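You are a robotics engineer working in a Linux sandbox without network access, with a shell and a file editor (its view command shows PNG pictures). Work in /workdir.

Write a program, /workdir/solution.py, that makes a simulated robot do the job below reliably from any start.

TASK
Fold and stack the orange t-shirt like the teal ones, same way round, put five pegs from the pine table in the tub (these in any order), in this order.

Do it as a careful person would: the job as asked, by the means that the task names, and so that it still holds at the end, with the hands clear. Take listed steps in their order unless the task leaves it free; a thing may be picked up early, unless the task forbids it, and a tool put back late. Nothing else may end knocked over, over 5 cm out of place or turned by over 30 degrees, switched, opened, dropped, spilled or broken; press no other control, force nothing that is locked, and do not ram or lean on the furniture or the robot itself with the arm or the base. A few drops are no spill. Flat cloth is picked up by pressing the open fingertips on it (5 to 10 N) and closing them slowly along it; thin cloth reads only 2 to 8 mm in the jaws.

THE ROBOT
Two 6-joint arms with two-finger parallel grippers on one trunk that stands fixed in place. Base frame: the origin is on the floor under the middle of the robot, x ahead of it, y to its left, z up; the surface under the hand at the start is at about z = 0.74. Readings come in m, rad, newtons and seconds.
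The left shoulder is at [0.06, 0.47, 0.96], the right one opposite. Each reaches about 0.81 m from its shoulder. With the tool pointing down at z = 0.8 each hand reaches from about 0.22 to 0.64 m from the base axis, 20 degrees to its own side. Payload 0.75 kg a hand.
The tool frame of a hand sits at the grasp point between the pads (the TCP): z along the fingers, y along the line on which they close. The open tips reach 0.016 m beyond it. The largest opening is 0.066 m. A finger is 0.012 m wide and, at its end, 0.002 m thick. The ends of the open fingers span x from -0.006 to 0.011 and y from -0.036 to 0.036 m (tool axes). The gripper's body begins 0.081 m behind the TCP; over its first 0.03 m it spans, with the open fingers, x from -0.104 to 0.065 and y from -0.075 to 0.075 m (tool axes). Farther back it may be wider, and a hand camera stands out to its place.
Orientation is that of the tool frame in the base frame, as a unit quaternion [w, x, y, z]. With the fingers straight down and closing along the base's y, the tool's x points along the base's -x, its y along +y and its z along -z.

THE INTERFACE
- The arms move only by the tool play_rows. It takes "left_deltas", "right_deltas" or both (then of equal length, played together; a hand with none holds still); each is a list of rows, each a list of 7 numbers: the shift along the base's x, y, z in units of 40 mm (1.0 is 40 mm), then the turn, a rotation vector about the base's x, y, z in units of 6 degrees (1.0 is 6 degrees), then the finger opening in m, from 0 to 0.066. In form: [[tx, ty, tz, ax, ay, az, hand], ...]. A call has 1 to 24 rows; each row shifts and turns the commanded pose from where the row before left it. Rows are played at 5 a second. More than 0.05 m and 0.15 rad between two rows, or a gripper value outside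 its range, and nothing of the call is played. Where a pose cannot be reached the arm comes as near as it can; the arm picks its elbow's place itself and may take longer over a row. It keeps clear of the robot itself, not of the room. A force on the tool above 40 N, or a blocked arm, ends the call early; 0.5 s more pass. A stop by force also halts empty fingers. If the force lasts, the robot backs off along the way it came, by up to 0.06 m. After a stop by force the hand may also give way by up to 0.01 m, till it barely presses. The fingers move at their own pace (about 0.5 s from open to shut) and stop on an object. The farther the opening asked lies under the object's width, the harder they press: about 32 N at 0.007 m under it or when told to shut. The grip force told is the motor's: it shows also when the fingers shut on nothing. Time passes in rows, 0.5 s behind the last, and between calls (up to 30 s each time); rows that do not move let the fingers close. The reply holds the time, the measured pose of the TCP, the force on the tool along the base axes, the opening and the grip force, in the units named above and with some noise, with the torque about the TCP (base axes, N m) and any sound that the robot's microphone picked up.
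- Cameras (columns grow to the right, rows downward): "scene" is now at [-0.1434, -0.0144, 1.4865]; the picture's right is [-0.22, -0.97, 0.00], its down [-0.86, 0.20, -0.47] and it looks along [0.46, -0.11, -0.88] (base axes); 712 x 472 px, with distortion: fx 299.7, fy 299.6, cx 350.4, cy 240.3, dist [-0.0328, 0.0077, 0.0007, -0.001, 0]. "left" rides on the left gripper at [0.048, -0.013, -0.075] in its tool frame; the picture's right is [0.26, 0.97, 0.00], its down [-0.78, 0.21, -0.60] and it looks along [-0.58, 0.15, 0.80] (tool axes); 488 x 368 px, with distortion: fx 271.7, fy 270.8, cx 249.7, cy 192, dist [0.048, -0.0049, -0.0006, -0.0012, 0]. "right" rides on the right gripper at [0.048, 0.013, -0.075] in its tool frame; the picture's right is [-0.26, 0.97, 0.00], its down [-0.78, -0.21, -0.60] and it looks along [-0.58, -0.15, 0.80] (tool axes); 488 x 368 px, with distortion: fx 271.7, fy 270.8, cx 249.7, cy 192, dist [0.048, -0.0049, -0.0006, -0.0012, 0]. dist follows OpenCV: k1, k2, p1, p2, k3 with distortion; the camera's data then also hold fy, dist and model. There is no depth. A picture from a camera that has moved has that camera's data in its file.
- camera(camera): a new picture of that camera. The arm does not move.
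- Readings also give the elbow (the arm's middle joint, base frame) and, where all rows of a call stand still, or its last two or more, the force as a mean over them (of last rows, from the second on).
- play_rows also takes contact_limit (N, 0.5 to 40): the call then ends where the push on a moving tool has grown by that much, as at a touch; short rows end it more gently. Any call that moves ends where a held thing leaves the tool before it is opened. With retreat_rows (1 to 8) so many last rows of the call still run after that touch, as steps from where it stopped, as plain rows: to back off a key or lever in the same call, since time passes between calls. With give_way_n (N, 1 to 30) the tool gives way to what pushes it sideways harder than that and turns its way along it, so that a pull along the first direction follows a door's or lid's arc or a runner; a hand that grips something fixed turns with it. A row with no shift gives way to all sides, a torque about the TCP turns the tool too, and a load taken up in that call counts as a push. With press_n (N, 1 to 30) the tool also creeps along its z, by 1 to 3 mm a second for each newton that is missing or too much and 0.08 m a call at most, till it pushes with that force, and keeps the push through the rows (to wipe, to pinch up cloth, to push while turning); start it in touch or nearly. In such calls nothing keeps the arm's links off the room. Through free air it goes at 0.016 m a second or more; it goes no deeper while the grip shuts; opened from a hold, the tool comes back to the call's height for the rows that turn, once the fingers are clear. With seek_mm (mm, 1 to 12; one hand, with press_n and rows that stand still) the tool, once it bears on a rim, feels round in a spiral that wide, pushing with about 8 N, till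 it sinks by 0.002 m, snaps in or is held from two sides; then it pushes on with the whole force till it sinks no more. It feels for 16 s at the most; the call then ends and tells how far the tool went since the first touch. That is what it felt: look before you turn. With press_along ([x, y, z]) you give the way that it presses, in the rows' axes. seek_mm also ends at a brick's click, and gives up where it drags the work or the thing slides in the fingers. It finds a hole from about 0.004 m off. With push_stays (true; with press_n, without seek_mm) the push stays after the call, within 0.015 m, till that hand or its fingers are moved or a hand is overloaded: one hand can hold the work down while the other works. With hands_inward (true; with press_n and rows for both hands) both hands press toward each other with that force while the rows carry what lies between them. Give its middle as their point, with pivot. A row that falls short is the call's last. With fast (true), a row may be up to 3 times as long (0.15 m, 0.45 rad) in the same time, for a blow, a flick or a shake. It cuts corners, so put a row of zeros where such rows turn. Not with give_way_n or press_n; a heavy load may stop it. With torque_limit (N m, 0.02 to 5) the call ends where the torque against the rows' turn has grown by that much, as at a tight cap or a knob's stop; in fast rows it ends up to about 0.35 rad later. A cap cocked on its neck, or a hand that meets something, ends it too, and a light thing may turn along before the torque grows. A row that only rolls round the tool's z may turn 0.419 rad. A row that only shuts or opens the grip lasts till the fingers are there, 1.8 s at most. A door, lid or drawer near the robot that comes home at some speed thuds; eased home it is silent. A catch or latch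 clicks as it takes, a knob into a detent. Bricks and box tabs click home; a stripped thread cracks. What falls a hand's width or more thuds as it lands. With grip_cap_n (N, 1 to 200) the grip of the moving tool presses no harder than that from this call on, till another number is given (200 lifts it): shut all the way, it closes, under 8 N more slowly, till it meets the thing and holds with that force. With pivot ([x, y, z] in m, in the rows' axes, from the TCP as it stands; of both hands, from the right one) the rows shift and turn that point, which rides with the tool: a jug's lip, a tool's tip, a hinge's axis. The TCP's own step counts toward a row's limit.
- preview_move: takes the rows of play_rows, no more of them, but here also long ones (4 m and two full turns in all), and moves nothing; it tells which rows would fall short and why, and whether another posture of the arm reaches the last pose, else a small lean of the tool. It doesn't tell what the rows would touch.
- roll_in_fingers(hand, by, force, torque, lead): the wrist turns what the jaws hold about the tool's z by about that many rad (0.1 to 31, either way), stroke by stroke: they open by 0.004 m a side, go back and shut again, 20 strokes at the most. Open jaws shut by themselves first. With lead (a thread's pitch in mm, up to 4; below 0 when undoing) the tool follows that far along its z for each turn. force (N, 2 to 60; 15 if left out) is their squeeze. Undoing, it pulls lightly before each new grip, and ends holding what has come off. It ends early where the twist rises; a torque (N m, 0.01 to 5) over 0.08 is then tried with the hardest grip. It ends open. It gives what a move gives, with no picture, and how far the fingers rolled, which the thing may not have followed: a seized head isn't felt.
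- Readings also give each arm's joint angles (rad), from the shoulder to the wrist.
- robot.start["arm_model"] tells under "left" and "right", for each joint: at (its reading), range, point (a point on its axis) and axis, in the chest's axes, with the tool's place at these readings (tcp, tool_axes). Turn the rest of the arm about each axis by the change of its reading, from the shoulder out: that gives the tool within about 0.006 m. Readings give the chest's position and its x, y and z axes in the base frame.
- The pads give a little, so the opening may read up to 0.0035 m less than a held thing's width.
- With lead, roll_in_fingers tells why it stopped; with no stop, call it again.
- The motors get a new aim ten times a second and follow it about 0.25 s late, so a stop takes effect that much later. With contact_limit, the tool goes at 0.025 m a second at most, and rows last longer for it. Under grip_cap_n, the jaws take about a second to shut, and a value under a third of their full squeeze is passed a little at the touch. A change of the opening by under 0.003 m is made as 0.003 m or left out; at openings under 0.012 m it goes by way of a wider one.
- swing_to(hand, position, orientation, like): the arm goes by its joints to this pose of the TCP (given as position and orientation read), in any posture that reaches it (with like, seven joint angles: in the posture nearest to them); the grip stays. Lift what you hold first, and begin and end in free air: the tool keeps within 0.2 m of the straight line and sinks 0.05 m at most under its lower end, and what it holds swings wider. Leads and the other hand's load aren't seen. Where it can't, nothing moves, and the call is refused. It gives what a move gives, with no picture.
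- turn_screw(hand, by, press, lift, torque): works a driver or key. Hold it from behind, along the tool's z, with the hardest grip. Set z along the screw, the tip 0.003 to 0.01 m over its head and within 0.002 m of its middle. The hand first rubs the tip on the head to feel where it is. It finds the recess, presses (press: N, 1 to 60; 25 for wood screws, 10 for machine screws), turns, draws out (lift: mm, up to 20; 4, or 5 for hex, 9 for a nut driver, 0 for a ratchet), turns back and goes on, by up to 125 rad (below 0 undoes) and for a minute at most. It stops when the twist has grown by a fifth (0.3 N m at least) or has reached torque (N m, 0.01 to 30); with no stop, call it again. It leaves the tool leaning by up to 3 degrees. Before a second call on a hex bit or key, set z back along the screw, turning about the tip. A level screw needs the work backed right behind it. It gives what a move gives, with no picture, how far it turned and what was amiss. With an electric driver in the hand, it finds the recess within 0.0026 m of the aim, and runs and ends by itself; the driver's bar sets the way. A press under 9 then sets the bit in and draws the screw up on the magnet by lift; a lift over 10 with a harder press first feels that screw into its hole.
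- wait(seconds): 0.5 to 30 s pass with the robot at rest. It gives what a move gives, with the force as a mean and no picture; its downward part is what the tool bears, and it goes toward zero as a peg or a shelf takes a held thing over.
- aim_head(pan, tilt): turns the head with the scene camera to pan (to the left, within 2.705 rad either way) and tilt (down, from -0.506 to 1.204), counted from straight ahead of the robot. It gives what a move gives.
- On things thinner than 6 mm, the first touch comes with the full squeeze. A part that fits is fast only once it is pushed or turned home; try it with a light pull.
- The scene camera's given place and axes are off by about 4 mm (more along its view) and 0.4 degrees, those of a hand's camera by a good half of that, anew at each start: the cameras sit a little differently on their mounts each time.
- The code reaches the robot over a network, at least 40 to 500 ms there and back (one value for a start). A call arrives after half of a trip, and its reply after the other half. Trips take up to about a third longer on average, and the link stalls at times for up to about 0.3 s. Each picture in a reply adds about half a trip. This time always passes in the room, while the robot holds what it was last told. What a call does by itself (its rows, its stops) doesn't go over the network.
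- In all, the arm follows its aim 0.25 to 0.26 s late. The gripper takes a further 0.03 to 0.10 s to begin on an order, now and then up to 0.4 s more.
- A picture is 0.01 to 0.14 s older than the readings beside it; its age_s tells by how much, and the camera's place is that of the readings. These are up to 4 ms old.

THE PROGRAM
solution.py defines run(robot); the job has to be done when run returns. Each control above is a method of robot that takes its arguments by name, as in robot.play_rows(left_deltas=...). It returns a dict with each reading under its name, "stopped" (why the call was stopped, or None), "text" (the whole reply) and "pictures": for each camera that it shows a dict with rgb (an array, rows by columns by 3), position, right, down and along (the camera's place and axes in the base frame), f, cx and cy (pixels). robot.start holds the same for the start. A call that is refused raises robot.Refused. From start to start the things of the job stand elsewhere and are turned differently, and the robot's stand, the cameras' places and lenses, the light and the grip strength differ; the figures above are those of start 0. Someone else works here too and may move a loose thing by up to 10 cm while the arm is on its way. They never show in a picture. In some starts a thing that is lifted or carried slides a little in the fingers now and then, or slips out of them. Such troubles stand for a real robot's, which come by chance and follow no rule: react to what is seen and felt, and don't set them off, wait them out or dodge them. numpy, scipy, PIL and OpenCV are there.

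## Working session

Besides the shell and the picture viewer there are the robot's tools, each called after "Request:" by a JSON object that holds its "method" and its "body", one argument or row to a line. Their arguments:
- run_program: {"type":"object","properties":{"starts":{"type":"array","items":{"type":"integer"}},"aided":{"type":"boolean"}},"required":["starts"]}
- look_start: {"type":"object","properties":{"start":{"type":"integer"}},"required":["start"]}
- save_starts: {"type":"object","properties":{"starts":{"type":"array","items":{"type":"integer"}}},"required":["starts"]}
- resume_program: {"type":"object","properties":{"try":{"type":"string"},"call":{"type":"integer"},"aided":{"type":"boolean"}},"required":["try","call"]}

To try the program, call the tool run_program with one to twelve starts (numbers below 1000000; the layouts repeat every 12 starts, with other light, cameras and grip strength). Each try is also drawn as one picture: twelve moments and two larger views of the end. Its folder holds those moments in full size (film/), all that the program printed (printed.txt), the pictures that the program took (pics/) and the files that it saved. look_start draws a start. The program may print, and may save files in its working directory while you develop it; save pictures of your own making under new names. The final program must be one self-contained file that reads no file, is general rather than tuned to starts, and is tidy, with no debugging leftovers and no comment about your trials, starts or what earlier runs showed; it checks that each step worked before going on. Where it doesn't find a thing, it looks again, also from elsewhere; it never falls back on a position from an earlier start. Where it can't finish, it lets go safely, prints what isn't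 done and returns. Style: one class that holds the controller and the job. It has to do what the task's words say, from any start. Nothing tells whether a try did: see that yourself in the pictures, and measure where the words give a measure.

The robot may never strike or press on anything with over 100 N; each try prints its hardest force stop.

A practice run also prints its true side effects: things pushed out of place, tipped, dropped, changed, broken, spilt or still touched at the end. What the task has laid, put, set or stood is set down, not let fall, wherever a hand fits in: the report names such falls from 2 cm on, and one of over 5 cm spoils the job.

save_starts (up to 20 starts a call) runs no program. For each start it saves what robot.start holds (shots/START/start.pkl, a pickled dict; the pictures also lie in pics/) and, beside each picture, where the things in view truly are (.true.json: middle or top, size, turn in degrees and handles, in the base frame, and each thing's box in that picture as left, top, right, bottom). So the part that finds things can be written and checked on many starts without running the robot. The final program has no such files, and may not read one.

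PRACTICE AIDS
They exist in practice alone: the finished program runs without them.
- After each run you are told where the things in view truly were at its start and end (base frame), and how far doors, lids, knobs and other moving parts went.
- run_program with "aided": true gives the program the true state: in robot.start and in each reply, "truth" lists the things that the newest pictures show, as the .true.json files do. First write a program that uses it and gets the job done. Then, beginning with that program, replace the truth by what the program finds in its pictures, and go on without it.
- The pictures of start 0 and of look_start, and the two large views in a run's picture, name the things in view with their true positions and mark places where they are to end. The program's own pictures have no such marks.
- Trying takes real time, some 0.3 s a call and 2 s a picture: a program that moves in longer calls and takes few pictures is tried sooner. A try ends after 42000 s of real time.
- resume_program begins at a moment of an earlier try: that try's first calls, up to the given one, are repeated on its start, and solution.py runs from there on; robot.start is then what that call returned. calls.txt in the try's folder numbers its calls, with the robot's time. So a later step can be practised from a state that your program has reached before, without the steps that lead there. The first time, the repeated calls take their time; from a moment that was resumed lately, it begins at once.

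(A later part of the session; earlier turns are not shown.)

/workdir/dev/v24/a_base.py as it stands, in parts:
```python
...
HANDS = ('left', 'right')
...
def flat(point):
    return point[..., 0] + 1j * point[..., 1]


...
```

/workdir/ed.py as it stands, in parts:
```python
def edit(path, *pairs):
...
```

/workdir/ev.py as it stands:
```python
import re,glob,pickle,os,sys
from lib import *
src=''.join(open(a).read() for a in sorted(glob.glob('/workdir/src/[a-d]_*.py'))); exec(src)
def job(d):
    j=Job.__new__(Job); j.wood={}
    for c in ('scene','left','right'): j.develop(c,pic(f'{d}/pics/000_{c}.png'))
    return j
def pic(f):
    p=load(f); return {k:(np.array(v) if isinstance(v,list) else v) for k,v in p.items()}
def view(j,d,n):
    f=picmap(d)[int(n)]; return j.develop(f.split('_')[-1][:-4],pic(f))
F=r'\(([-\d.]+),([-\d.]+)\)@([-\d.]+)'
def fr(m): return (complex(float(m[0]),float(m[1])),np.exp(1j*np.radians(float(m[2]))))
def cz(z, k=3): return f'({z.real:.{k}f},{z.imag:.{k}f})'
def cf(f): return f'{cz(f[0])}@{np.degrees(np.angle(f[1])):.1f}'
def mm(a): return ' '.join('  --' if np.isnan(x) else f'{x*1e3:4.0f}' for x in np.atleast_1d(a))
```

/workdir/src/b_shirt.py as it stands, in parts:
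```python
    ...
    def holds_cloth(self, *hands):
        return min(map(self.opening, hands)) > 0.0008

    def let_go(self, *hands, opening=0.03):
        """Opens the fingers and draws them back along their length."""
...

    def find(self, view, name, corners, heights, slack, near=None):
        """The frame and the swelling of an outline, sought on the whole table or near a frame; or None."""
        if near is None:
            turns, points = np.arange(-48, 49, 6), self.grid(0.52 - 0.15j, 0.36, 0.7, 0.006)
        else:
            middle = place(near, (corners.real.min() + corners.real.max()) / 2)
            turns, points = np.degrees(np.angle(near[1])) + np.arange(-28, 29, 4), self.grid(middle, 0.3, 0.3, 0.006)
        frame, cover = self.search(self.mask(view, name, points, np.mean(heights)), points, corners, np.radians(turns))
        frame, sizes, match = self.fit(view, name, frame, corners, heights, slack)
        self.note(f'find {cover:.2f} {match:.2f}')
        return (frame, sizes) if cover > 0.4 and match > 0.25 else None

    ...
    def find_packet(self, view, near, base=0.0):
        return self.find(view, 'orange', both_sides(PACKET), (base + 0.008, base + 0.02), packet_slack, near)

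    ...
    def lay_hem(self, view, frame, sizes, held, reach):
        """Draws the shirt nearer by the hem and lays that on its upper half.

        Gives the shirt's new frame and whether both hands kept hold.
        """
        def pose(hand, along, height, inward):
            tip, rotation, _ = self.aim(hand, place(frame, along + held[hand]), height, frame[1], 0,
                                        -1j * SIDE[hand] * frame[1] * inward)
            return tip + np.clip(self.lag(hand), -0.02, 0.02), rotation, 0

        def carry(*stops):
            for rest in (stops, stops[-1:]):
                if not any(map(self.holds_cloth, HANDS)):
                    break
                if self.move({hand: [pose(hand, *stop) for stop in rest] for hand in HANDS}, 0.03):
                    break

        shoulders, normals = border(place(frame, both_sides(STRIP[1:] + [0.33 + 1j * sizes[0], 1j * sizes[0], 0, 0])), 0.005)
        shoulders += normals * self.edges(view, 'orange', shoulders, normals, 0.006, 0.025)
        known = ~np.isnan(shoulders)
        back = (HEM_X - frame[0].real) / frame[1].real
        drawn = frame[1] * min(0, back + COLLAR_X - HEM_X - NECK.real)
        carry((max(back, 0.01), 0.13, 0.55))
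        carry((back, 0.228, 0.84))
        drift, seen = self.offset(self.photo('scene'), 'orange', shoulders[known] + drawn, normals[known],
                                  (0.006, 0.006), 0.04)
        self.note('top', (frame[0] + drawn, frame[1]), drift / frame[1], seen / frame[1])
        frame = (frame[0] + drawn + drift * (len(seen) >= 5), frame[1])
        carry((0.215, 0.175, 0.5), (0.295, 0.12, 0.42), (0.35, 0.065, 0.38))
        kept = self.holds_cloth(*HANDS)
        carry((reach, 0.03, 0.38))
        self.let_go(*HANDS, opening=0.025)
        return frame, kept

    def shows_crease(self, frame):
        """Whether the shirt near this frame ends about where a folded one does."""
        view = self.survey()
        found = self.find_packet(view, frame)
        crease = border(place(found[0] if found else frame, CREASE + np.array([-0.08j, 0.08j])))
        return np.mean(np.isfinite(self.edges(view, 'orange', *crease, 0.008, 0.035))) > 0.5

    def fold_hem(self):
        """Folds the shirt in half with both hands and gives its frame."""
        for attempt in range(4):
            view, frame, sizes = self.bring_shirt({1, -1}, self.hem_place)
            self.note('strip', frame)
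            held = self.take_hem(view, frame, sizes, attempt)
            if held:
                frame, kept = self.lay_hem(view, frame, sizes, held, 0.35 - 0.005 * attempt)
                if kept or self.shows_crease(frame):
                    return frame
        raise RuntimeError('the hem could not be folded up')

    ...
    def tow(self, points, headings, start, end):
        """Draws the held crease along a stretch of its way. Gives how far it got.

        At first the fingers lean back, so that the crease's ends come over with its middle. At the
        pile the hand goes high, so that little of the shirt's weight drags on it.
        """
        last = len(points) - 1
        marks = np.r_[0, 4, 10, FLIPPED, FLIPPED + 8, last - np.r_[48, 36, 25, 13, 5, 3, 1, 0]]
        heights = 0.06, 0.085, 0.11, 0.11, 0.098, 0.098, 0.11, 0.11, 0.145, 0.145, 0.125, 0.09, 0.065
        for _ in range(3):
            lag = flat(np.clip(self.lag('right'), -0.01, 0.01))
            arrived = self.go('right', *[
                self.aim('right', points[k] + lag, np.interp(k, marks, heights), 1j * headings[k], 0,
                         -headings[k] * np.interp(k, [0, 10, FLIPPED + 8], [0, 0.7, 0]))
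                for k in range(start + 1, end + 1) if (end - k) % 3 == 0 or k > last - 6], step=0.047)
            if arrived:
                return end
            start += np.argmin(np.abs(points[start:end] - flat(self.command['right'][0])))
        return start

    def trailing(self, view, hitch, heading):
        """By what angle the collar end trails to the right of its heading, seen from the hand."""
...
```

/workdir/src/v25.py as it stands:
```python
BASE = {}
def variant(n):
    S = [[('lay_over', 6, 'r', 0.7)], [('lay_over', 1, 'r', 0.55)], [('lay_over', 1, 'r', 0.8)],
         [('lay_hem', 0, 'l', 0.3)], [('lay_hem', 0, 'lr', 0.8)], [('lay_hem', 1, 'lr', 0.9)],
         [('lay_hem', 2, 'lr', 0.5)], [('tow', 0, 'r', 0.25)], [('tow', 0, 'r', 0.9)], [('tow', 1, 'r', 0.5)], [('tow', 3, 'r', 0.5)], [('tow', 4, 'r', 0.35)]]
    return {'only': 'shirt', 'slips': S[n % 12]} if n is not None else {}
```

Request:
{"method": "run_program", "body": {
  "starts": [60,61,62,63,64,65,66,67,68,69,70,71],
  "aided": true
}}

```text
start 60: the program ran to its end; ended at 275 s after 146 calls; force stops 0; side effects: none; picture: runs/045_start60/film.png
truly, at the start (base frame, m): orange t-shirt middle [0.441, -0.264, 0.742], its own corners (two of the hem, then the upper outer ends) [[0.228, -0.454, 0.742], [0.193, -0.123, 0.742], [0.529, -0.001, 0.743], [0.582, -0.503, 0.743]], the middle of its top edge [0.643, -0.243, 0.742], 100% lying open; peg middle [0.304, 0.161, 0.748], turned 112.0 degrees; peg tub top [0.739, 0.26, 0.744], turned 75.0 degrees; peg middle [0.327, -0.059, 0.748], turned -169.0 degrees; peg middle [0.59, 0.117, 0.748], turned -60.0 degrees; peg middle [0.236, 0.002, 0.748], turned 89.0 degrees; peg middle [0.469, 0.12, 0.748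], turned -23.0 degrees
truly, at the end (base frame, m): orange t-shirt middle [0.352, -0.617, 0.792], its own corners (two of the hem, then the upper outer ends) [[0.422, -0.527, 0.787], [0.4, -0.733, 0.75], [0.391, -0.653, 0.786], [0.398, -0.67, 0.793]], the middle of its top edge [0.471, -0.625, 0.783], 31% lying open; peg middle [0.304, 0.161, 0.748], turned 112.0 degrees; peg tub top [0.739, 0.26, 0.744], turned 75.0 degrees; peg middle [0.327, -0.059, 0.748], turned -169.0 degrees; peg middle [0.59, 0.117, 0.748], turned -60.0 degrees; peg middle [0.236, 0.002, 0.748], turned 89.0 degrees; peg middle [0.469, 0.12, 0.748], turned -23.0 degrees; folded teal t-shirt middle [0.357, -0.613, 0.771], turned -87.0 degrees; folded teal t-shirt middle [0.355, -0.613, 0.75], turned -92.0 degrees
truly, parts that move: top dark chest of drawers dark drawer slides from 0 (shut) to 313 (open) mm: 0 at the start, 0 to 0 on the way, 0 at the end

start 61: the program ran to its end; ended at 289 s after 175 calls; force stops 0; side effects: none; picture: runs/045_start61/film.png
truly, at the start (base frame, m): orange t-shirt middle [0.441, -0.264, 0.742], its own corners (two of the hem, then the upper outer ends) [[0.228, -0.454, 0.742], [0.193, -0.123, 0.742], [0.529, -0.001, 0.743], [0.582, -0.503, 0.743]], the middle of its top edge [0.643, -0.243, 0.742], 100% lying open; peg middle [0.417, 0.182, 0.748], turned -141.0 degrees; peg tub top [0.699, 0.211, 0.744], turned -175.0 degrees; peg middle [0.51, 0.152, 0.748], turned 153.0 degrees; peg middle [0.346, -0.03, 0.748], turned -105.0 degrees; peg middle [0.472, 0.042, 0.748], turned -131.0 degrees; peg middle [0.368, 0.058, 0.748], turned -47.0 degrees
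truly, at the end (base frame, m): orange t-shirt middle [0.353, -0.653, 0.795], its own corners (two of the hem, then the upper outer ends) [[0.418, -0.628, 0.791], [0.435, -0.713, 0.79], [0.362, -0.635, 0.792], [0.373, -0.584, 0.793]], the middle of its top edge [0.47, -0.648, 0.783], 29% lying open; peg middle [0.417, 0.182, 0.748], turned -141.0 degrees; peg tub top [0.699, 0.211, 0.744], turned -175.0 degrees; peg middle [0.51, 0.152, 0.748], turned 153.0 degrees; peg middle [0.346, -0.03, 0.748], turned -105.0 degrees; peg middle [0.472, 0.042, 0.748], turned -131.0 degrees; peg middle [0.368, 0.058, 0.748], turned -47.0 degrees; folded teal t-shirt middle [0.36, -0.65, 0.771], turned -80.0 degrees; folded teal t-shirt middle [0.36, -0.641, 0.75], turned -83.0 degrees
truly, parts that move: top dark chest of drawers dark drawer slides from 0 (shut) to 313 (open) mm: 0 at the start, 0 to 0 on the way, 0 at the end

start 62: the program ran to its end; ended at 209 s after 137 calls; force stops 0; side effects: none; picture: runs/045_start62/film.png
truly, at the start (base frame, m): orange t-shirt middle [0.473, -0.122, 0.742], its own corners (two of the hem, then the upper outer ends) [[0.259, -0.31, 0.742], [0.226, 0.021, 0.742], [0.562, 0.141, 0.743], [0.612, -0.361, 0.743]], the middle of its top edge [0.675, -0.102, 0.742], 100% lying open; peg middle [0.372, 0.347, 0.748], turned 4.0 degrees; peg tub top [0.597, 0.313, 0.744], turned -99.0 degrees; peg middle [0.732, 0.304, 0.748], turned -12.0 degrees; peg middle [0.358, 0.184, 0.748], turned -87.0 degrees; peg middle [0.265, 0.137, 0.748], turned -62.0 degrees; peg middle [0.496, 0.165, 0.748], turned -126.0 degrees; tub middle [0.597, 0.313, 0.762], turned -99.0 degrees
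truly, at the end (base frame, m): orange t-shirt middle [0.373, -0.505, 0.793], its own corners (two of the hem, then the upper outer ends) [[0.467, -0.411, 0.791], [0.448, -0.568, 0.787], [0.427, -0.445, 0.792], [0.401, -0.523, 0.792]], the middle of its top edge [0.478, -0.489, 0.783], 29% lying open; peg middle [0.372, 0.347, 0.748], turned 4.0 degrees; peg tub top [0.597, 0.313, 0.744], turned -99.0 degrees; peg middle [0.732, 0.304, 0.748], turned -12.0 degrees; peg middle [0.358, 0.184, 0.748], turned -87.0 degrees; peg middle [0.265, 0.137, 0.748], turned -62.0 degrees; peg middle [0.496, 0.165, 0.748], turned -126.0 degrees; folded teal t-shirt middle [0.374, -0.502, 0.771], turned -86.0 degrees; folded teal t-shirt middle [0.374, -0.497, 0.75], turned -89.0 degrees

start 63: the program ran to its end; ended at 208 s after 127 calls; force stops 0; side effects: none; picture: runs/045_start63/film.png
truly, at the start (base frame, m): orange t-shirt middle [0.506, -0.167, 0.742], its own corners (two of the hem, then the upper outer ends) [[0.296, -0.361, 0.742], [0.256, -0.03, 0.742], [0.59, 0.097, 0.743], [0.65, -0.404, 0.743]], the middle of its top edge [0.707, -0.143, 0.742], 100% lying open; peg middle [0.361, 0.118, 0.748], turned 0.0 degrees; peg tub top [0.693, 0.413, 0.744], turned 105.0 degrees; peg middle [0.285, 0.066, 0.748], turned -93.0 degrees; peg middle [0.308, 0.221, 0.748], turned 75.0 degrees; peg middle [0.645, 0.145, 0.748], turned -155.0 degrees; peg middle [0.531, 0.215, 0.748], turned -158.0 degrees; tub middle [0.693, 0.413, 0.762], turned 105.0 degrees
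truly, at the end (base frame, m): orange t-shirt middle [0.543, -0.507, 0.792], its own corners (two of the hem, then the upper outer ends) [[0.554, -0.441, 0.776], [0.387, -0.471, 0.777], [0.617, -0.495, 0.779], [0.595, -0.602, 0.789]], the middle of its top edge [0.606, -0.521, 0.742], 27% lying open; peg middle [0.361, 0.118, 0.748], turned 0.0 degrees; peg tub top [0.693, 0.413, 0.744], turned 105.0 degrees; peg middle [0.285, 0.066, 0.748], turned -93.0 degrees; peg middle [0.308, 0.221, 0.748], turned 75.0 degrees; peg middle [0.645, 0.145, 0.748], turned -155.0 degrees; peg middle [0.531, 0.215, 0.748], turned -158.0 degrees; folded teal t-shirt middle [0.491, -0.534, 0.771], turned -98.0 degrees; folded teal t-shirt middle [0.49, -0.536, 0.75], turned -102.0 degrees
the collar does not show on top of the pile

start 64: the program ran to its end; ended at 248 s after 162 calls; force stops 0; side effects: none; picture: runs/045_start64/film.png
truly, at the start (base frame, m): orange t-shirt middle [0.441, -0.065, 0.742], its own corners (two of the hem, then the upper outer ends) [[0.228, -0.254, 0.742], [0.193, 0.077, 0.742], [0.529, 0.199, 0.743], [0.582, -0.304, 0.743]], the middle of its top edge [0.643, -0.043, 0.742], 100% lying open; peg middle [0.445, 0.352, 0.748], turned -130.0 degrees; peg tub top [0.696, 0.247, 0.744], turned -69.0 degrees; peg middle [0.225, 0.296, 0.748], turned -3.0 degrees; peg middle [0.305, 0.368, 0.748], turned 87.0 degrees; peg middle [0.444, 0.209, 0.748], turned 23.0 degrees; peg middle [0.63, 0.395, 0.748], turned 106.0 degrees; folded teal t-shirt middle [0.336, -0.394, 0.771], turned -93.0 degrees
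truly, at the end (base frame, m): orange t-shirt middle [0.337, -0.4, 0.794], its own corners (two of the hem, then the upper outer ends) [[0.425, -0.351, 0.788], [0.426, -0.459, 0.79], [0.386, -0.372, 0.799], [0.388, -0.443, 0.794]], the middle of its top edge [0.448, -0.4, 0.782], 27% lying open; peg middle [0.445, 0.352, 0.748], turned -130.0 degrees; peg tub top [0.696, 0.247, 0.744], turned -69.0 degrees; peg middle [0.225, 0.296, 0.748], turned -3.0 degrees; peg middle [0.305, 0.368, 0.748], turned 87.0 degrees; peg middle [0.444, 0.209, 0.748], turned 23.0 degrees; peg middle [0.63, 0.395, 0.748], turned 106.0 degrees; folded teal t-shirt middle [0.336, -0.394, 0.771], turned -93.0 degrees; folded teal t-shirt middle [0.334, -0.393, 0.75], turned -95.0 degrees

start 65: the program ran to its end; ended at 139 s after 75 calls; force stops 0; side effects: none; picture: runs/045_start65/film.png
truly, at the start (base frame, m): orange t-shirt middle [0.43, -0.168, 0.742], its own corners (two of the hem, then the upper outer ends) [[0.209, -0.348, 0.742], [0.189, -0.016, 0.742], [0.529, 0.091, 0.743], [0.56, -0.412, 0.743]], the middle of its top edge [0.632, -0.155, 0.742], 100% lying open; peg middle [0.568, 0.142, 0.748], turned 24.0 degrees; peg tub top [0.572, 0.384, 0.744], turned 38.0 degrees; peg middle [0.341, 0.242, 0.748], turned -97.0 degrees; peg middle [0.289, 0.104, 0.748], turned -61.0 degrees; peg middle [0.696, 0.165, 0.748], turned 57.0 degrees; peg middle [0.255, 0.244, 0.748], turned 159.0 degrees; tub middle [0.572, 0.384, 0.762], turned 38.0 degrees
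truly, at the end (base frame, m): orange t-shirt middle [0.513, -0.152, 0.752], its own corners (two of the hem, then the upper outer ends) [[0.331, -0.212, 0.788], [0.437, -0.148, 0.757], [0.64, -0.168, 0.751], [0.623, -0.084, 0.756]], the middle of its top edge [0.693, -0.125, 0.742], 39% lying open; peg middle [0.568, 0.142, 0.748], turned 24.0 degrees; peg tub top [0.572, 0.384, 0.744], turned 38.0 degrees; peg middle [0.341, 0.242, 0.748], turned -97.0 degrees; peg middle [0.289, 0.104, 0.748], turned -61.0 degrees; peg middle [0.696, 0.165, 0.748], turned 57.0 degrees; peg middle [0.255, 0.244, 0.748], turned 159.0 degrees; folded teal t-shirt middle [0.368, -0.522, 0.771], turned -94.0 degrees; folded teal t-shirt middle [0.367, -0.523, 0.75], turned -96.0 degrees; tub middle [0.572, 0.384, 0.762], turned 38.0 degrees
the orange shirt could not be found

start 66: the program ran to its end; ended at 173 s after 115 calls; force stops 0; side effects: none; picture: runs/045_start66/film.png
truly, at the start (base frame, m): orange t-shirt middle [0.47, -0.166, 0.742], its own corners (two of the hem, then the upper outer ends) [[0.266, -0.365, 0.742], [0.216, -0.036, 0.742], [0.545, 0.1, 0.742], [0.621, -0.398, 0.743]], the middle of its top edge [0.671, -0.136, 0.742], 100% lying open; peg middle [0.348, 0.16, 0.748], turned 10.0 degrees; peg tub top [0.754, 0.379, 0.744], turned -99.0 degrees; peg middle [0.421, 0.223, 0.748], turned 171.0 degrees; peg middle [0.351, 0.246, 0.748], turned -96.0 degrees; peg middle [0.622, 0.283, 0.748], turned 161.0 degrees; peg middle [0.461, 0.148, 0.748], turned -155.0 degrees
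truly, at the end (base frame, m): orange t-shirt middle [0.325, -0.507, 0.795], its own corners (two of the hem, then the upper outer ends) [[0.373, -0.448, 0.787], [0.364, -0.543, 0.787], [0.382, -0.449, 0.793], [0.39, -0.567, 0.799]], the middle of its top edge [0.451, -0.503, 0.778], 28% lying open; peg middle [0.348, 0.16, 0.748], turned 10.0 degrees; peg tub top [0.754, 0.379, 0.744], turned -99.0 degrees; peg middle [0.421, 0.223, 0.748], turned 171.0 degrees; peg middle [0.351, 0.246, 0.748], turned -96.0 degrees; peg middle [0.622, 0.283, 0.748], turned 161.0 degrees; peg middle [0.461, 0.148, 0.748], turned -155.0 degrees; folded teal t-shirt middle [0.333, -0.502, 0.771], turned -89.0 degrees; folded teal t-shirt middle [0.332, -0.498, 0.75], turned -91.0 degrees

start 67: the program ran to its end; ended at 254 s after 144 calls; force stops 0; side effects: none; picture: runs/045_start67/film.png
truly, at the start (base frame, m): orange t-shirt middle [0.456, -0.265, 0.742], its own corners (two of the hem, then the upper outer ends) [[0.253, -0.466, 0.742], [0.201, -0.137, 0.742], [0.53, 0.002, 0.743], [0.609, -0.497, 0.743]], the middle of its top edge [0.656, -0.234, 0.742], 100% lying open; peg middle [0.279, -0.047, 0.748], turned 59.0 degrees; peg tub top [0.727, 0.302, 0.744], turned -100.0 degrees; peg middle [0.403, 0.048, 0.748], turned -93.0 degrees; peg middle [0.268, 0.188, 0.748], turned -10.0 degrees; peg middle [0.536, 0.031, 0.748], turned -4.0 degrees; peg middle [0.574, 0.121, 0.748], turned 94.0 degrees
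truly, at the end (base frame, m): orange t-shirt middle [0.407, -0.632, 0.783], its own corners (two of the hem, then the upper outer ends) [[0.524, -0.573, 0.751], [0.523, -0.685, 0.75], [0.297, -0.592, 0.81], [0.274, -0.665, 0.798]], the middle of its top edge [0.253, -0.61, 0.8], 34% lying open; peg middle [0.279, -0.047, 0.748], turned 59.0 degrees; peg tub top [0.727, 0.302, 0.744], turned -100.0 degrees; peg middle [0.403, 0.048, 0.748], turned -93.0 degrees; peg middle [0.268, 0.188, 0.748], turned -10.0 degrees; peg middle [0.536, 0.031, 0.748], turned -4.0 degrees; peg middle [0.574, 0.121, 0.748], turned 94.0 degrees; folded teal t-shirt middle [0.347, -0.638, 0.771], turned -94.0 degrees; folded teal t-shirt middle [0.348, -0.644, 0.75], turned -100.0 degrees
truly, parts that move: top dark chest of drawers dark drawer slides from 0 (shut) to 313 (open) mm: 0 at the start, 0 to 0 on the way, 0 at the end
the collar does not show on top of the pile

start 68: the program ran to its end; ended at 159 s after 108 calls; force stops 0; side effects: none; picture: runs/045_start68/film.png
truly, at the start (base frame, m): orange t-shirt middle [0.441, -0.265, 0.742], its own corners (two of the hem, then the upper outer ends) [[0.228, -0.454, 0.742], [0.193, -0.123, 0.742], [0.529, -0.001, 0.743], [0.582, -0.504, 0.743]], the middle of its top edge [0.643, -0.243, 0.742], 100% lying open; peg middle [0.479, 0.058, 0.748], turned 35.0 degrees; peg tub top [0.687, 0.298, 0.744], turned 105.0 degrees; peg middle [0.379, 0.184, 0.748], turned -112.0 degrees; peg middle [0.361, 0.087, 0.748], turned -169.0 degrees; peg middle [0.577, 0.062, 0.748], turned 154.0 degrees; peg middle [0.347, 0.01, 0.748], turned 170.0 degrees; tub middle [0.687, 0.298, 0.762], turned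 105.0 degrees
truly, at the end (base frame, m): orange t-shirt middle [0.505, -0.156, 0.762], its own corners (two of the hem, then the upper outer ends) [[0.512, -0.221, 0.754], [0.529, -0.119, 0.751], [0.457, -0.198, 0.757], [0.466, -0.125, 0.762]], the middle of its top edge [0.509, -0.166, 0.742], 18% lying open; peg middle [0.479, 0.058, 0.748], turned 35.0 degrees; peg tub top [0.687, 0.298, 0.744], turned 105.0 degrees; peg middle [0.379, 0.184, 0.748], turned -112.0 degrees; peg middle [0.361, 0.087, 0.748], turned -169.0 degrees; peg middle [0.577, 0.062, 0.748], turned 154.0 degrees; peg middle [0.347, 0.01, 0.748], turned 170.0 degrees; folded teal t-shirt middle [0.36, -0.629, 0.771], turned -72.0 degrees; folded teal t-shirt middle [0.358, -0.623, 0.75], turned -74.0 degrees
the folded shirt could not be found

start 69: the program ran to its end; ended at 277 s after 171 calls; force stops 0; side effects: none; picture: runs/045_start69/film.png
truly, at the start (base frame, m): orange t-shirt middle [0.441, -0.064, 0.742], its own corners (two of the hem, then the upper outer ends) [[0.228, -0.254, 0.742], [0.193, 0.077, 0.742], [0.529, 0.199, 0.743], [0.582, -0.303, 0.743]], the middle of its top edge [0.643, -0.043, 0.742], 100% lying open; peg middle [0.477, 0.252, 0.748], turned -14.0 degrees; peg tub top [0.485, 0.381, 0.744], turned 180.0 degrees; peg middle [0.682, 0.378, 0.748], turned 17.0 degrees; peg middle [0.317, 0.33, 0.748], turned 176.0 degrees; peg middle [0.281, 0.264, 0.748], turned -143.0 degrees; peg middle [0.63, 0.251, 0.748], turned 26.0 degrees; tub middle [0.485, 0.381, 0.762], turned 180.0 degrees
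truly, at the end (base frame, m): orange t-shirt middle [0.411, -0.434, 0.795], its own corners (two of the hem, then the upper outer ends) [[0.499, -0.376, 0.801], [0.527, -0.468, 0.787], [0.466, -0.395, 0.793], [0.468, -0.455, 0.8]], the middle of its top edge [0.476, -0.425, 0.807], 26% lying open; peg middle [0.477, 0.252, 0.748], turned -14.0 degrees; peg tub top [0.485, 0.381, 0.744], turned 180.0 degrees; peg middle [0.682, 0.378, 0.748], turned 17.0 degrees; peg middle [0.317, 0.33, 0.748], turned 176.0 degrees; peg middle [0.281, 0.264, 0.748], turned -143.0 degrees; peg middle [0.63, 0.251, 0.748], turned 26.0 degrees; folded teal t-shirt middle [0.408, -0.443, 0.771], turned -78.0 degrees; folded teal t-shirt middle [0.408, -0.433, 0.75], turned -81.0 degrees; tub middle [0.485, 0.381, 0.762], turned 180.0 degrees

start 70: the program ran to its end; ended at 302 s after 183 calls; force stops 0; side effects: none; picture: runs/045_start70/film.png
truly, at the start (base frame, m): orange t-shirt middle [0.488, -0.175, 0.742], its own corners (two of the hem, then the upper outer ends) [[0.275, -0.364, 0.742], [0.24, -0.033, 0.742], [0.576, 0.088, 0.743], [0.628, -0.414, 0.743]], the middle of its top edge [0.69, -0.153, 0.742], 100% lying open; peg middle [0.234, 0.299, 0.748], turned -171.0 degrees; peg tub top [0.745, 0.326, 0.744], turned 103.0 degrees; peg middle [0.57, 0.427, 0.748], turned 174.0 degrees; peg middle [0.42, 0.201, 0.748], turned -153.0 degrees; peg middle [0.536, 0.246, 0.748], turned -16.0 degrees; peg middle [0.606, 0.146, 0.748], turned -41.0 degrees
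truly, at the end (base frame, m): orange t-shirt middle [0.367, -0.565, 0.793], its own corners (two of the hem, then the upper outer ends) [[0.478, -0.515, 0.792], [0.421, -0.647, 0.783], [0.429, -0.53, 0.792], [0.408, -0.598, 0.794]], the middle of its top edge [0.486, -0.562, 0.783], 30% lying open; peg middle [0.234, 0.299, 0.748], turned -171.0 degrees; peg tub top [0.745, 0.326, 0.744], turned 103.0 degrees; peg middle [0.57, 0.427, 0.748], turned 174.0 degrees; peg middle [0.42, 0.201, 0.748], turned -153.0 degrees; peg middle [0.536, 0.246, 0.748], turned -16.0 degrees; peg middle [0.606, 0.146, 0.748], turned -41.0 degrees; folded teal t-shirt middle [0.372, -0.557, 0.771], turned -80.0 degrees; folded teal t-shirt middle [0.375, -0.559, 0.75], turned -89.0 degrees
truly, parts that move: top dark chest of drawers dark drawer slides from 0 (shut) to 313 (open) mm: 0 at the start, 0 to 0 on the way, 0 at the end; second dark chest of drawers dark drawer slides from 0 (shut) to 313 (open) mm: 0 at the start, 0 to 0 on the way, 0 at the end
the shirt does not lie square on the pile

start 71: the program ran to its end; ended at 225 s after 119 calls; force stops 0; side effects: none; picture: runs/045_start71/film.png
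truly, at the start (base frame, m): orange t-shirt middle [0.491, -0.215, 0.742], its own corners (two of the hem, then the upper outer ends) [[0.278, -0.404, 0.742], [0.243, -0.073, 0.742], [0.579, 0.048, 0.743], [0.632, -0.454, 0.743]], the middle of its top edge [0.693, -0.193, 0.742], 100% lying open; peg middle [0.353, 0.138, 0.748], turned 177.0 degrees; peg tub top [0.721, 0.288, 0.744], turned -30.0 degrees; peg middle [0.286, 0.235, 0.748], turned -139.0 degrees; peg middle [0.578, 0.211, 0.748], turned -39.0 degrees; peg middle [0.542, 0.136, 0.748], turned 166.0 degrees; peg middle [0.299, 0.037, 0.748], turned 115.0 degrees
truly, at the end (base frame, m): orange t-shirt middle [0.536, -0.558, 0.778], its own corners (two of the hem, then the upper outer ends) [[0.528, -0.517, 0.75], [0.595, -0.609, 0.744], [0.57, -0.54, 0.745], [0.591, -0.59, 0.765]], the middle of its top edge [0.604, -0.554, 0.742], 23% lying open; peg middle [0.353, 0.138, 0.748], turned 177.0 degrees; peg tub top [0.721, 0.288, 0.744], turned -30.0 degrees; peg middle [0.286, 0.235, 0.748], turned -139.0 degrees; peg middle [0.578, 0.211, 0.748], turned -39.0 degrees; peg middle [0.542, 0.136, 0.748], turned 166.0 degrees; peg middle [0.299, 0.037, 0.748], turned 115.0 degrees; folded teal t-shirt middle [0.41, -0.588, 0.771], turned -76.0 degrees; folded teal t-shirt middle [0.408, -0.579, 0.75], turned -78.0 degrees
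the folded shirt could not be found
```

```bash
cd /workdir; python3 q.py 045 2>&1 | cut -c1-125; rm -f /tmp/e.png; RES=0.0014 python3 sn.py /tmp/e.png 045 all end 6; for n in 67 69 70 71; do echo == $n; grep -E "SLIP|FIND|SHIRT (regrip|pat)|aside|forced|over |collar" runs/045_start$n/log.txt | sed -n '/SLIP/,$p' | cut -c1-170 | head -9; done
```

```text
045 60  236  209   85   -8 |   13    9   16   10 |    7    7    2   12 |  -18   15   39  -32 slips: [(lay_over, 6, r, 0.7)]
045 61  239  203   90   -4 |    1    9   13   11 |    7    9    1    3 |  -17   11   42    1 slips: [(lay_over, 1, r, 0.55)]
045 62  226  209   88    6 |   -1    4    7    9 |    3    6   10    3 |    5    7   34    1 slips: [(lay_over, 1, r, 0.8)]
045 63  277  185   70  -10 |   21   33  -28   25 |   31    1    4   31 |   29   15   52  -40 slips: [(lay_hem, 0, l, 0.3)]
045 64  225  192   90   -2 |   -9    6    9   -6 |    3    8    7    4 |    0   14   39    0 slips: [(lay_hem, 0, lr, 0.8)]
045 66  234  183   91   -1 |    3    2    3   -9 |    3    4    3    8 |   -3   20   41   -4 slips: [(lay_hem, 2, lr, 0.5)]
045 67  304  168   89    2 |  -10   82  -12   -3 |    4    8    3    9 |   22 -193   33  -32 slips: [(tow, 0, r, 0.25)]
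045 69  228  205   78   -4 |   -6   10    4   10 |   13   10   15    8 |    3  -26   39    5 slips: [(tow, 1, r, 0.5)]
045 70  241  205   89  -15 |   17   22   24   12 |    3    8    4    5 |  -25   14   29    1 slips: [(tow, 3, r, 0.5)]
        236  203   89   -4 |    1    9    7   10 |    4    8    4    8 |    0   14   39    0
         26   14    7    6 |   11   24   15   10 |    9    3    4    8 |   17   65    6   17
          L    W fill  rot | over: near far r l  | stick near far r l  | neck v,u top low
== 67
   SLIP 95 r 4 17
tow       #95 t=163/1550 r tip=[0.34,-0.184,0.097] lag=[0,0,8] L=30 F=[-14,-10,0] o=0.0 g=23 forced slip
   FIND #101 scene orange (0.678,-0.143)@-173.4 mid (0.342,-0.182) [-5.0, -12.0] 0.75 0.87
   SHIRT regrip own (0.310,0.069,0.046) (0.320,-0.049,0.046) (0.294,0.037,0.014) (0.299,-0.033,0.016) neck (0.232,0.005,0.002) top 0.068 mid (0.345,0.002,0.014)
   FIND #118 scene teal (0.035,-0.599)@-8.2 mid (0.369,-0.647) [-7.0, -5.0] 0.92 0.73
   SHIRT pat own (0.482,0.096,0.010) (0.498,-0.016,0.009) (0.294,0.025,0.067) (0.285,-0.041,0.065) neck (0.244,0.006,0.062) top 0.079 mid (0.398,0.014,0.043)
   NOTE #128 collar 0.007-0.040j 0.0064
   NOTE #128 over 84 -11 18 -9
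   SHIRT pat own (0.482,0.095,0.010) (0.497,-0.015,0.009) (0.279,0.035,0.066) (0.273,-0.042,0.060) neck (0.240,0.010,0.061) top 0.077 mid (0.393,0.015,0.043)
== 69
   SLIP 105 r 6 12
tow       #105 t=171/1449 r tip=[0.649,-0.256,0.079] lag=[0,0,8] L=15 F=[9,4,-6] o=0.0 g=19 forced slip
   FIND #111 scene orange (0.882,-0.363)@149.2 mid (0.592,-0.190) [-5.0, -13.0] 0.54 0.63
   SHIRT regrip own (0.321,0.032,0.013) (0.395,-0.056,0.001) (0.362,0.035,0.019) (0.378,-0.034,0.026) neck (0.384,-0.010,0.002) top 0.048 mid (0.322,0.002,0.018)
   FIND #125 scene teal (0.065,-0.504)@10.7 mid (0.397,-0.441) [-7.0, -6.0] 0.92 0.89
   SHIRT pat own (0.461,0.015,0.058) (0.476,-0.051,0.041) (0.431,0.026,0.073) (0.422,-0.032,0.063) neck (0.439,-0.011,0.076) top 0.088 mid (0.369,-0.004,0.059)
   NOTE #135 collar -0.009-0.002j 0.0126
   NOTE #135 over 22 -21 16 7
   SHIRT pat own (0.444,0.014,0.058) (0.464,-0.052,0.048) (0.413,0.024,0.071) (0.405,-0.032,0.060) neck (0.415,-0.016,0.073) top 0.083 mid (0.353,-0.006,0.057)
== 70
   SLIP 115 r 3 6
tow       #115 t=189/1593 r tip=[0.534,-0.619,0.104] lag=[0,0,8] L=1 F=[21,-6,-3] o=0.0 g=26 forced slip
   FIND #121 scene orange (0.378,-0.822)@48.7 mid (0.601,-0.568) [1.0, 1.0] 0.76 0.53
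   SHIRT regrip own (0.342,0.022,0.015) (0.373,-0.077,0.006) (0.373,0.043,0.016) (0.355,-0.032,0.015) neck (0.430,-0.001,0.002) top 0.069 mid (0.315,0.004,0.017)
   SHIRT pat own (0.436,0.011,0.056) (0.375,-0.100,0.041) (0.391,0.013,0.057) (0.360,-0.061,0.056) neck (0.438,-0.034,0.043) top 0.073 mid (0.324,-0.020,0.055)
   NOTE #142 collar 0.007-0.028j 0.0191
   NOTE #142 over 10 19 -0 43
   SHIRT pat own (0.440,0.029,0.055) (0.376,-0.100,0.041) (0.393,0.020,0.052) (0.365,-0.049,0.056) neck (0.445,-0.018,0.043) top 0.080 mid (0.328,-0.012,0.054)
   NOTE #149 collar 0.013-0.012j 0.0218
== 71
   SLIP 105 r 4 14
tow       #105 t=203/1748 r tip=[0.458,-0.571,0.133] lag=[0,0,8] L=1 F=[19,-3,-2] o=0.0 g=16 forced slip
   FIND #111 scene orange None 0.37 0.48
   FIND #113 scene orange None 0.36 0.44
   FIND #115 scene orange None 0.38 0.55
   FIND #117 right orange None 0.14 0.15
   FIND #119 right orange None 0.19 0.48
```

View /tmp/e.png

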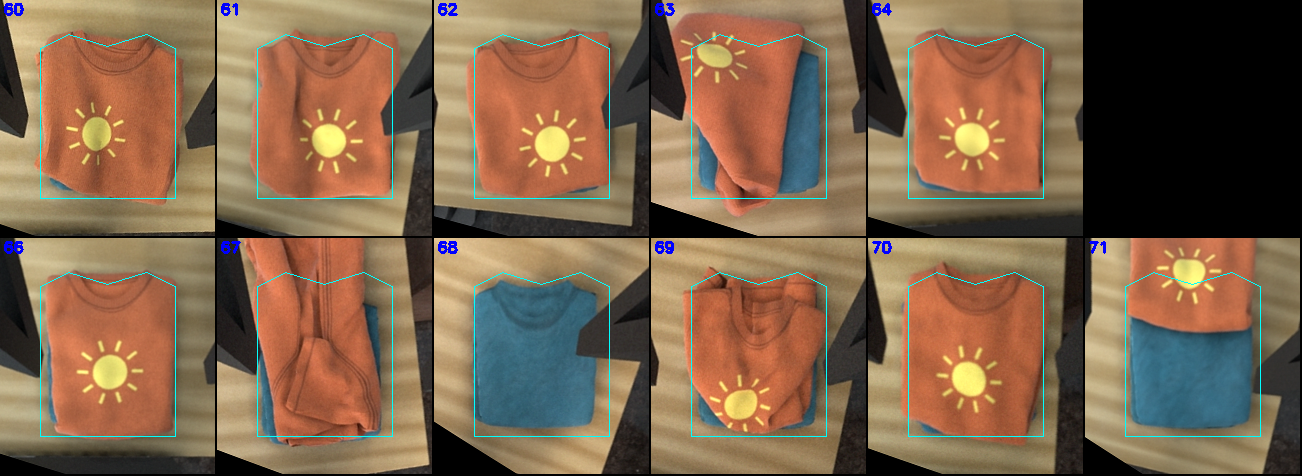

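```bash
cd /workdir && grep -h "collar " runs/04[02]_*/log.txt runs/039_*/log.txt | awk '{print $NF}' | sort -n | head -8 | tr '\n' ' '; python3 - <<'E'
from ed import edit
edit('src/b_shirt.py',
 """            start += np.argmin(np.abs(points[start:end] - flat(self.command['right'][0])))
""", """            start += np.argmin(np.abs(points[start:end] - flat(self.command['right'][0])))
            if not self.holds_cloth('right'):
                break
""",
 "def find(self, view, name, corners, heights, slack, near=None):", "def find(self, view, name, corners, heights, slack, near=None, least=0.4):",
 "if cover > 0.4 and match", "if cover > least and match",
 "(base + 0.008, base + 0.02), packet_slack, near)", "(base + 0.008, base + 0.02), packet_slack, near, 0.2)",
 """        Gives the shirt's new frame and whether both hands kept hold.
""", """        Gives the shirt's new frame, or None if the hem slipped and the shirt is not folded.
""",
 """        carry((back, 0.228, 0.84))
""", """        if not self.holds_cloth(*HANDS):
            carry((0.01, 0.02, 0.44))
            self.let_go(*HANDS)
            return None
        carry((back, 0.228, 0.84))
""",
 "        return frame, kept\n", "        return frame if kept or self.shows_crease(frame) else None\n",
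 """            if held:
                frame, kept = self.lay_hem(view, frame, sizes, held, 0.35 - 0.005 * attempt)
                if kept or self.shows_crease(frame):
                    return frame
""", """            frame = held and self.lay_hem(view, frame, sizes, held, 0.35 - 0.005 * attempt)
            if frame:
                return frame
""")
open('src/v25.py','w').write('''BASE = {}
def variant(n):
    S = [[('tow', 0, 'r', 0.45)], [('tow', 4, 'r', 0.6)], [('tow', 2, 'r', 0.5)],
         [('lay_hem', 0, 'l', 0.3)], [('lay_hem', 0, 'r', 0.8)], [('tow', 1, 'r', 0.2)],
         [], [('tow', 0, 'r', 0.25)], [('tow', 0, 'r', 0.9)], [], [], [('tow', 4, 'r', 0.35)]]
    return {'only': 'shirt', 'slips': S[n % 12]} if n is not None else {}
''')
E
python3 mk.py v25.py && python3 dry.py 0 | tail -3
```

```text
0.0126 0.0133 0.0139 0.0142 0.0157 0.0167 0.0167 0.0169 the shirt does not lie square on the pile
0 rows 1161
```

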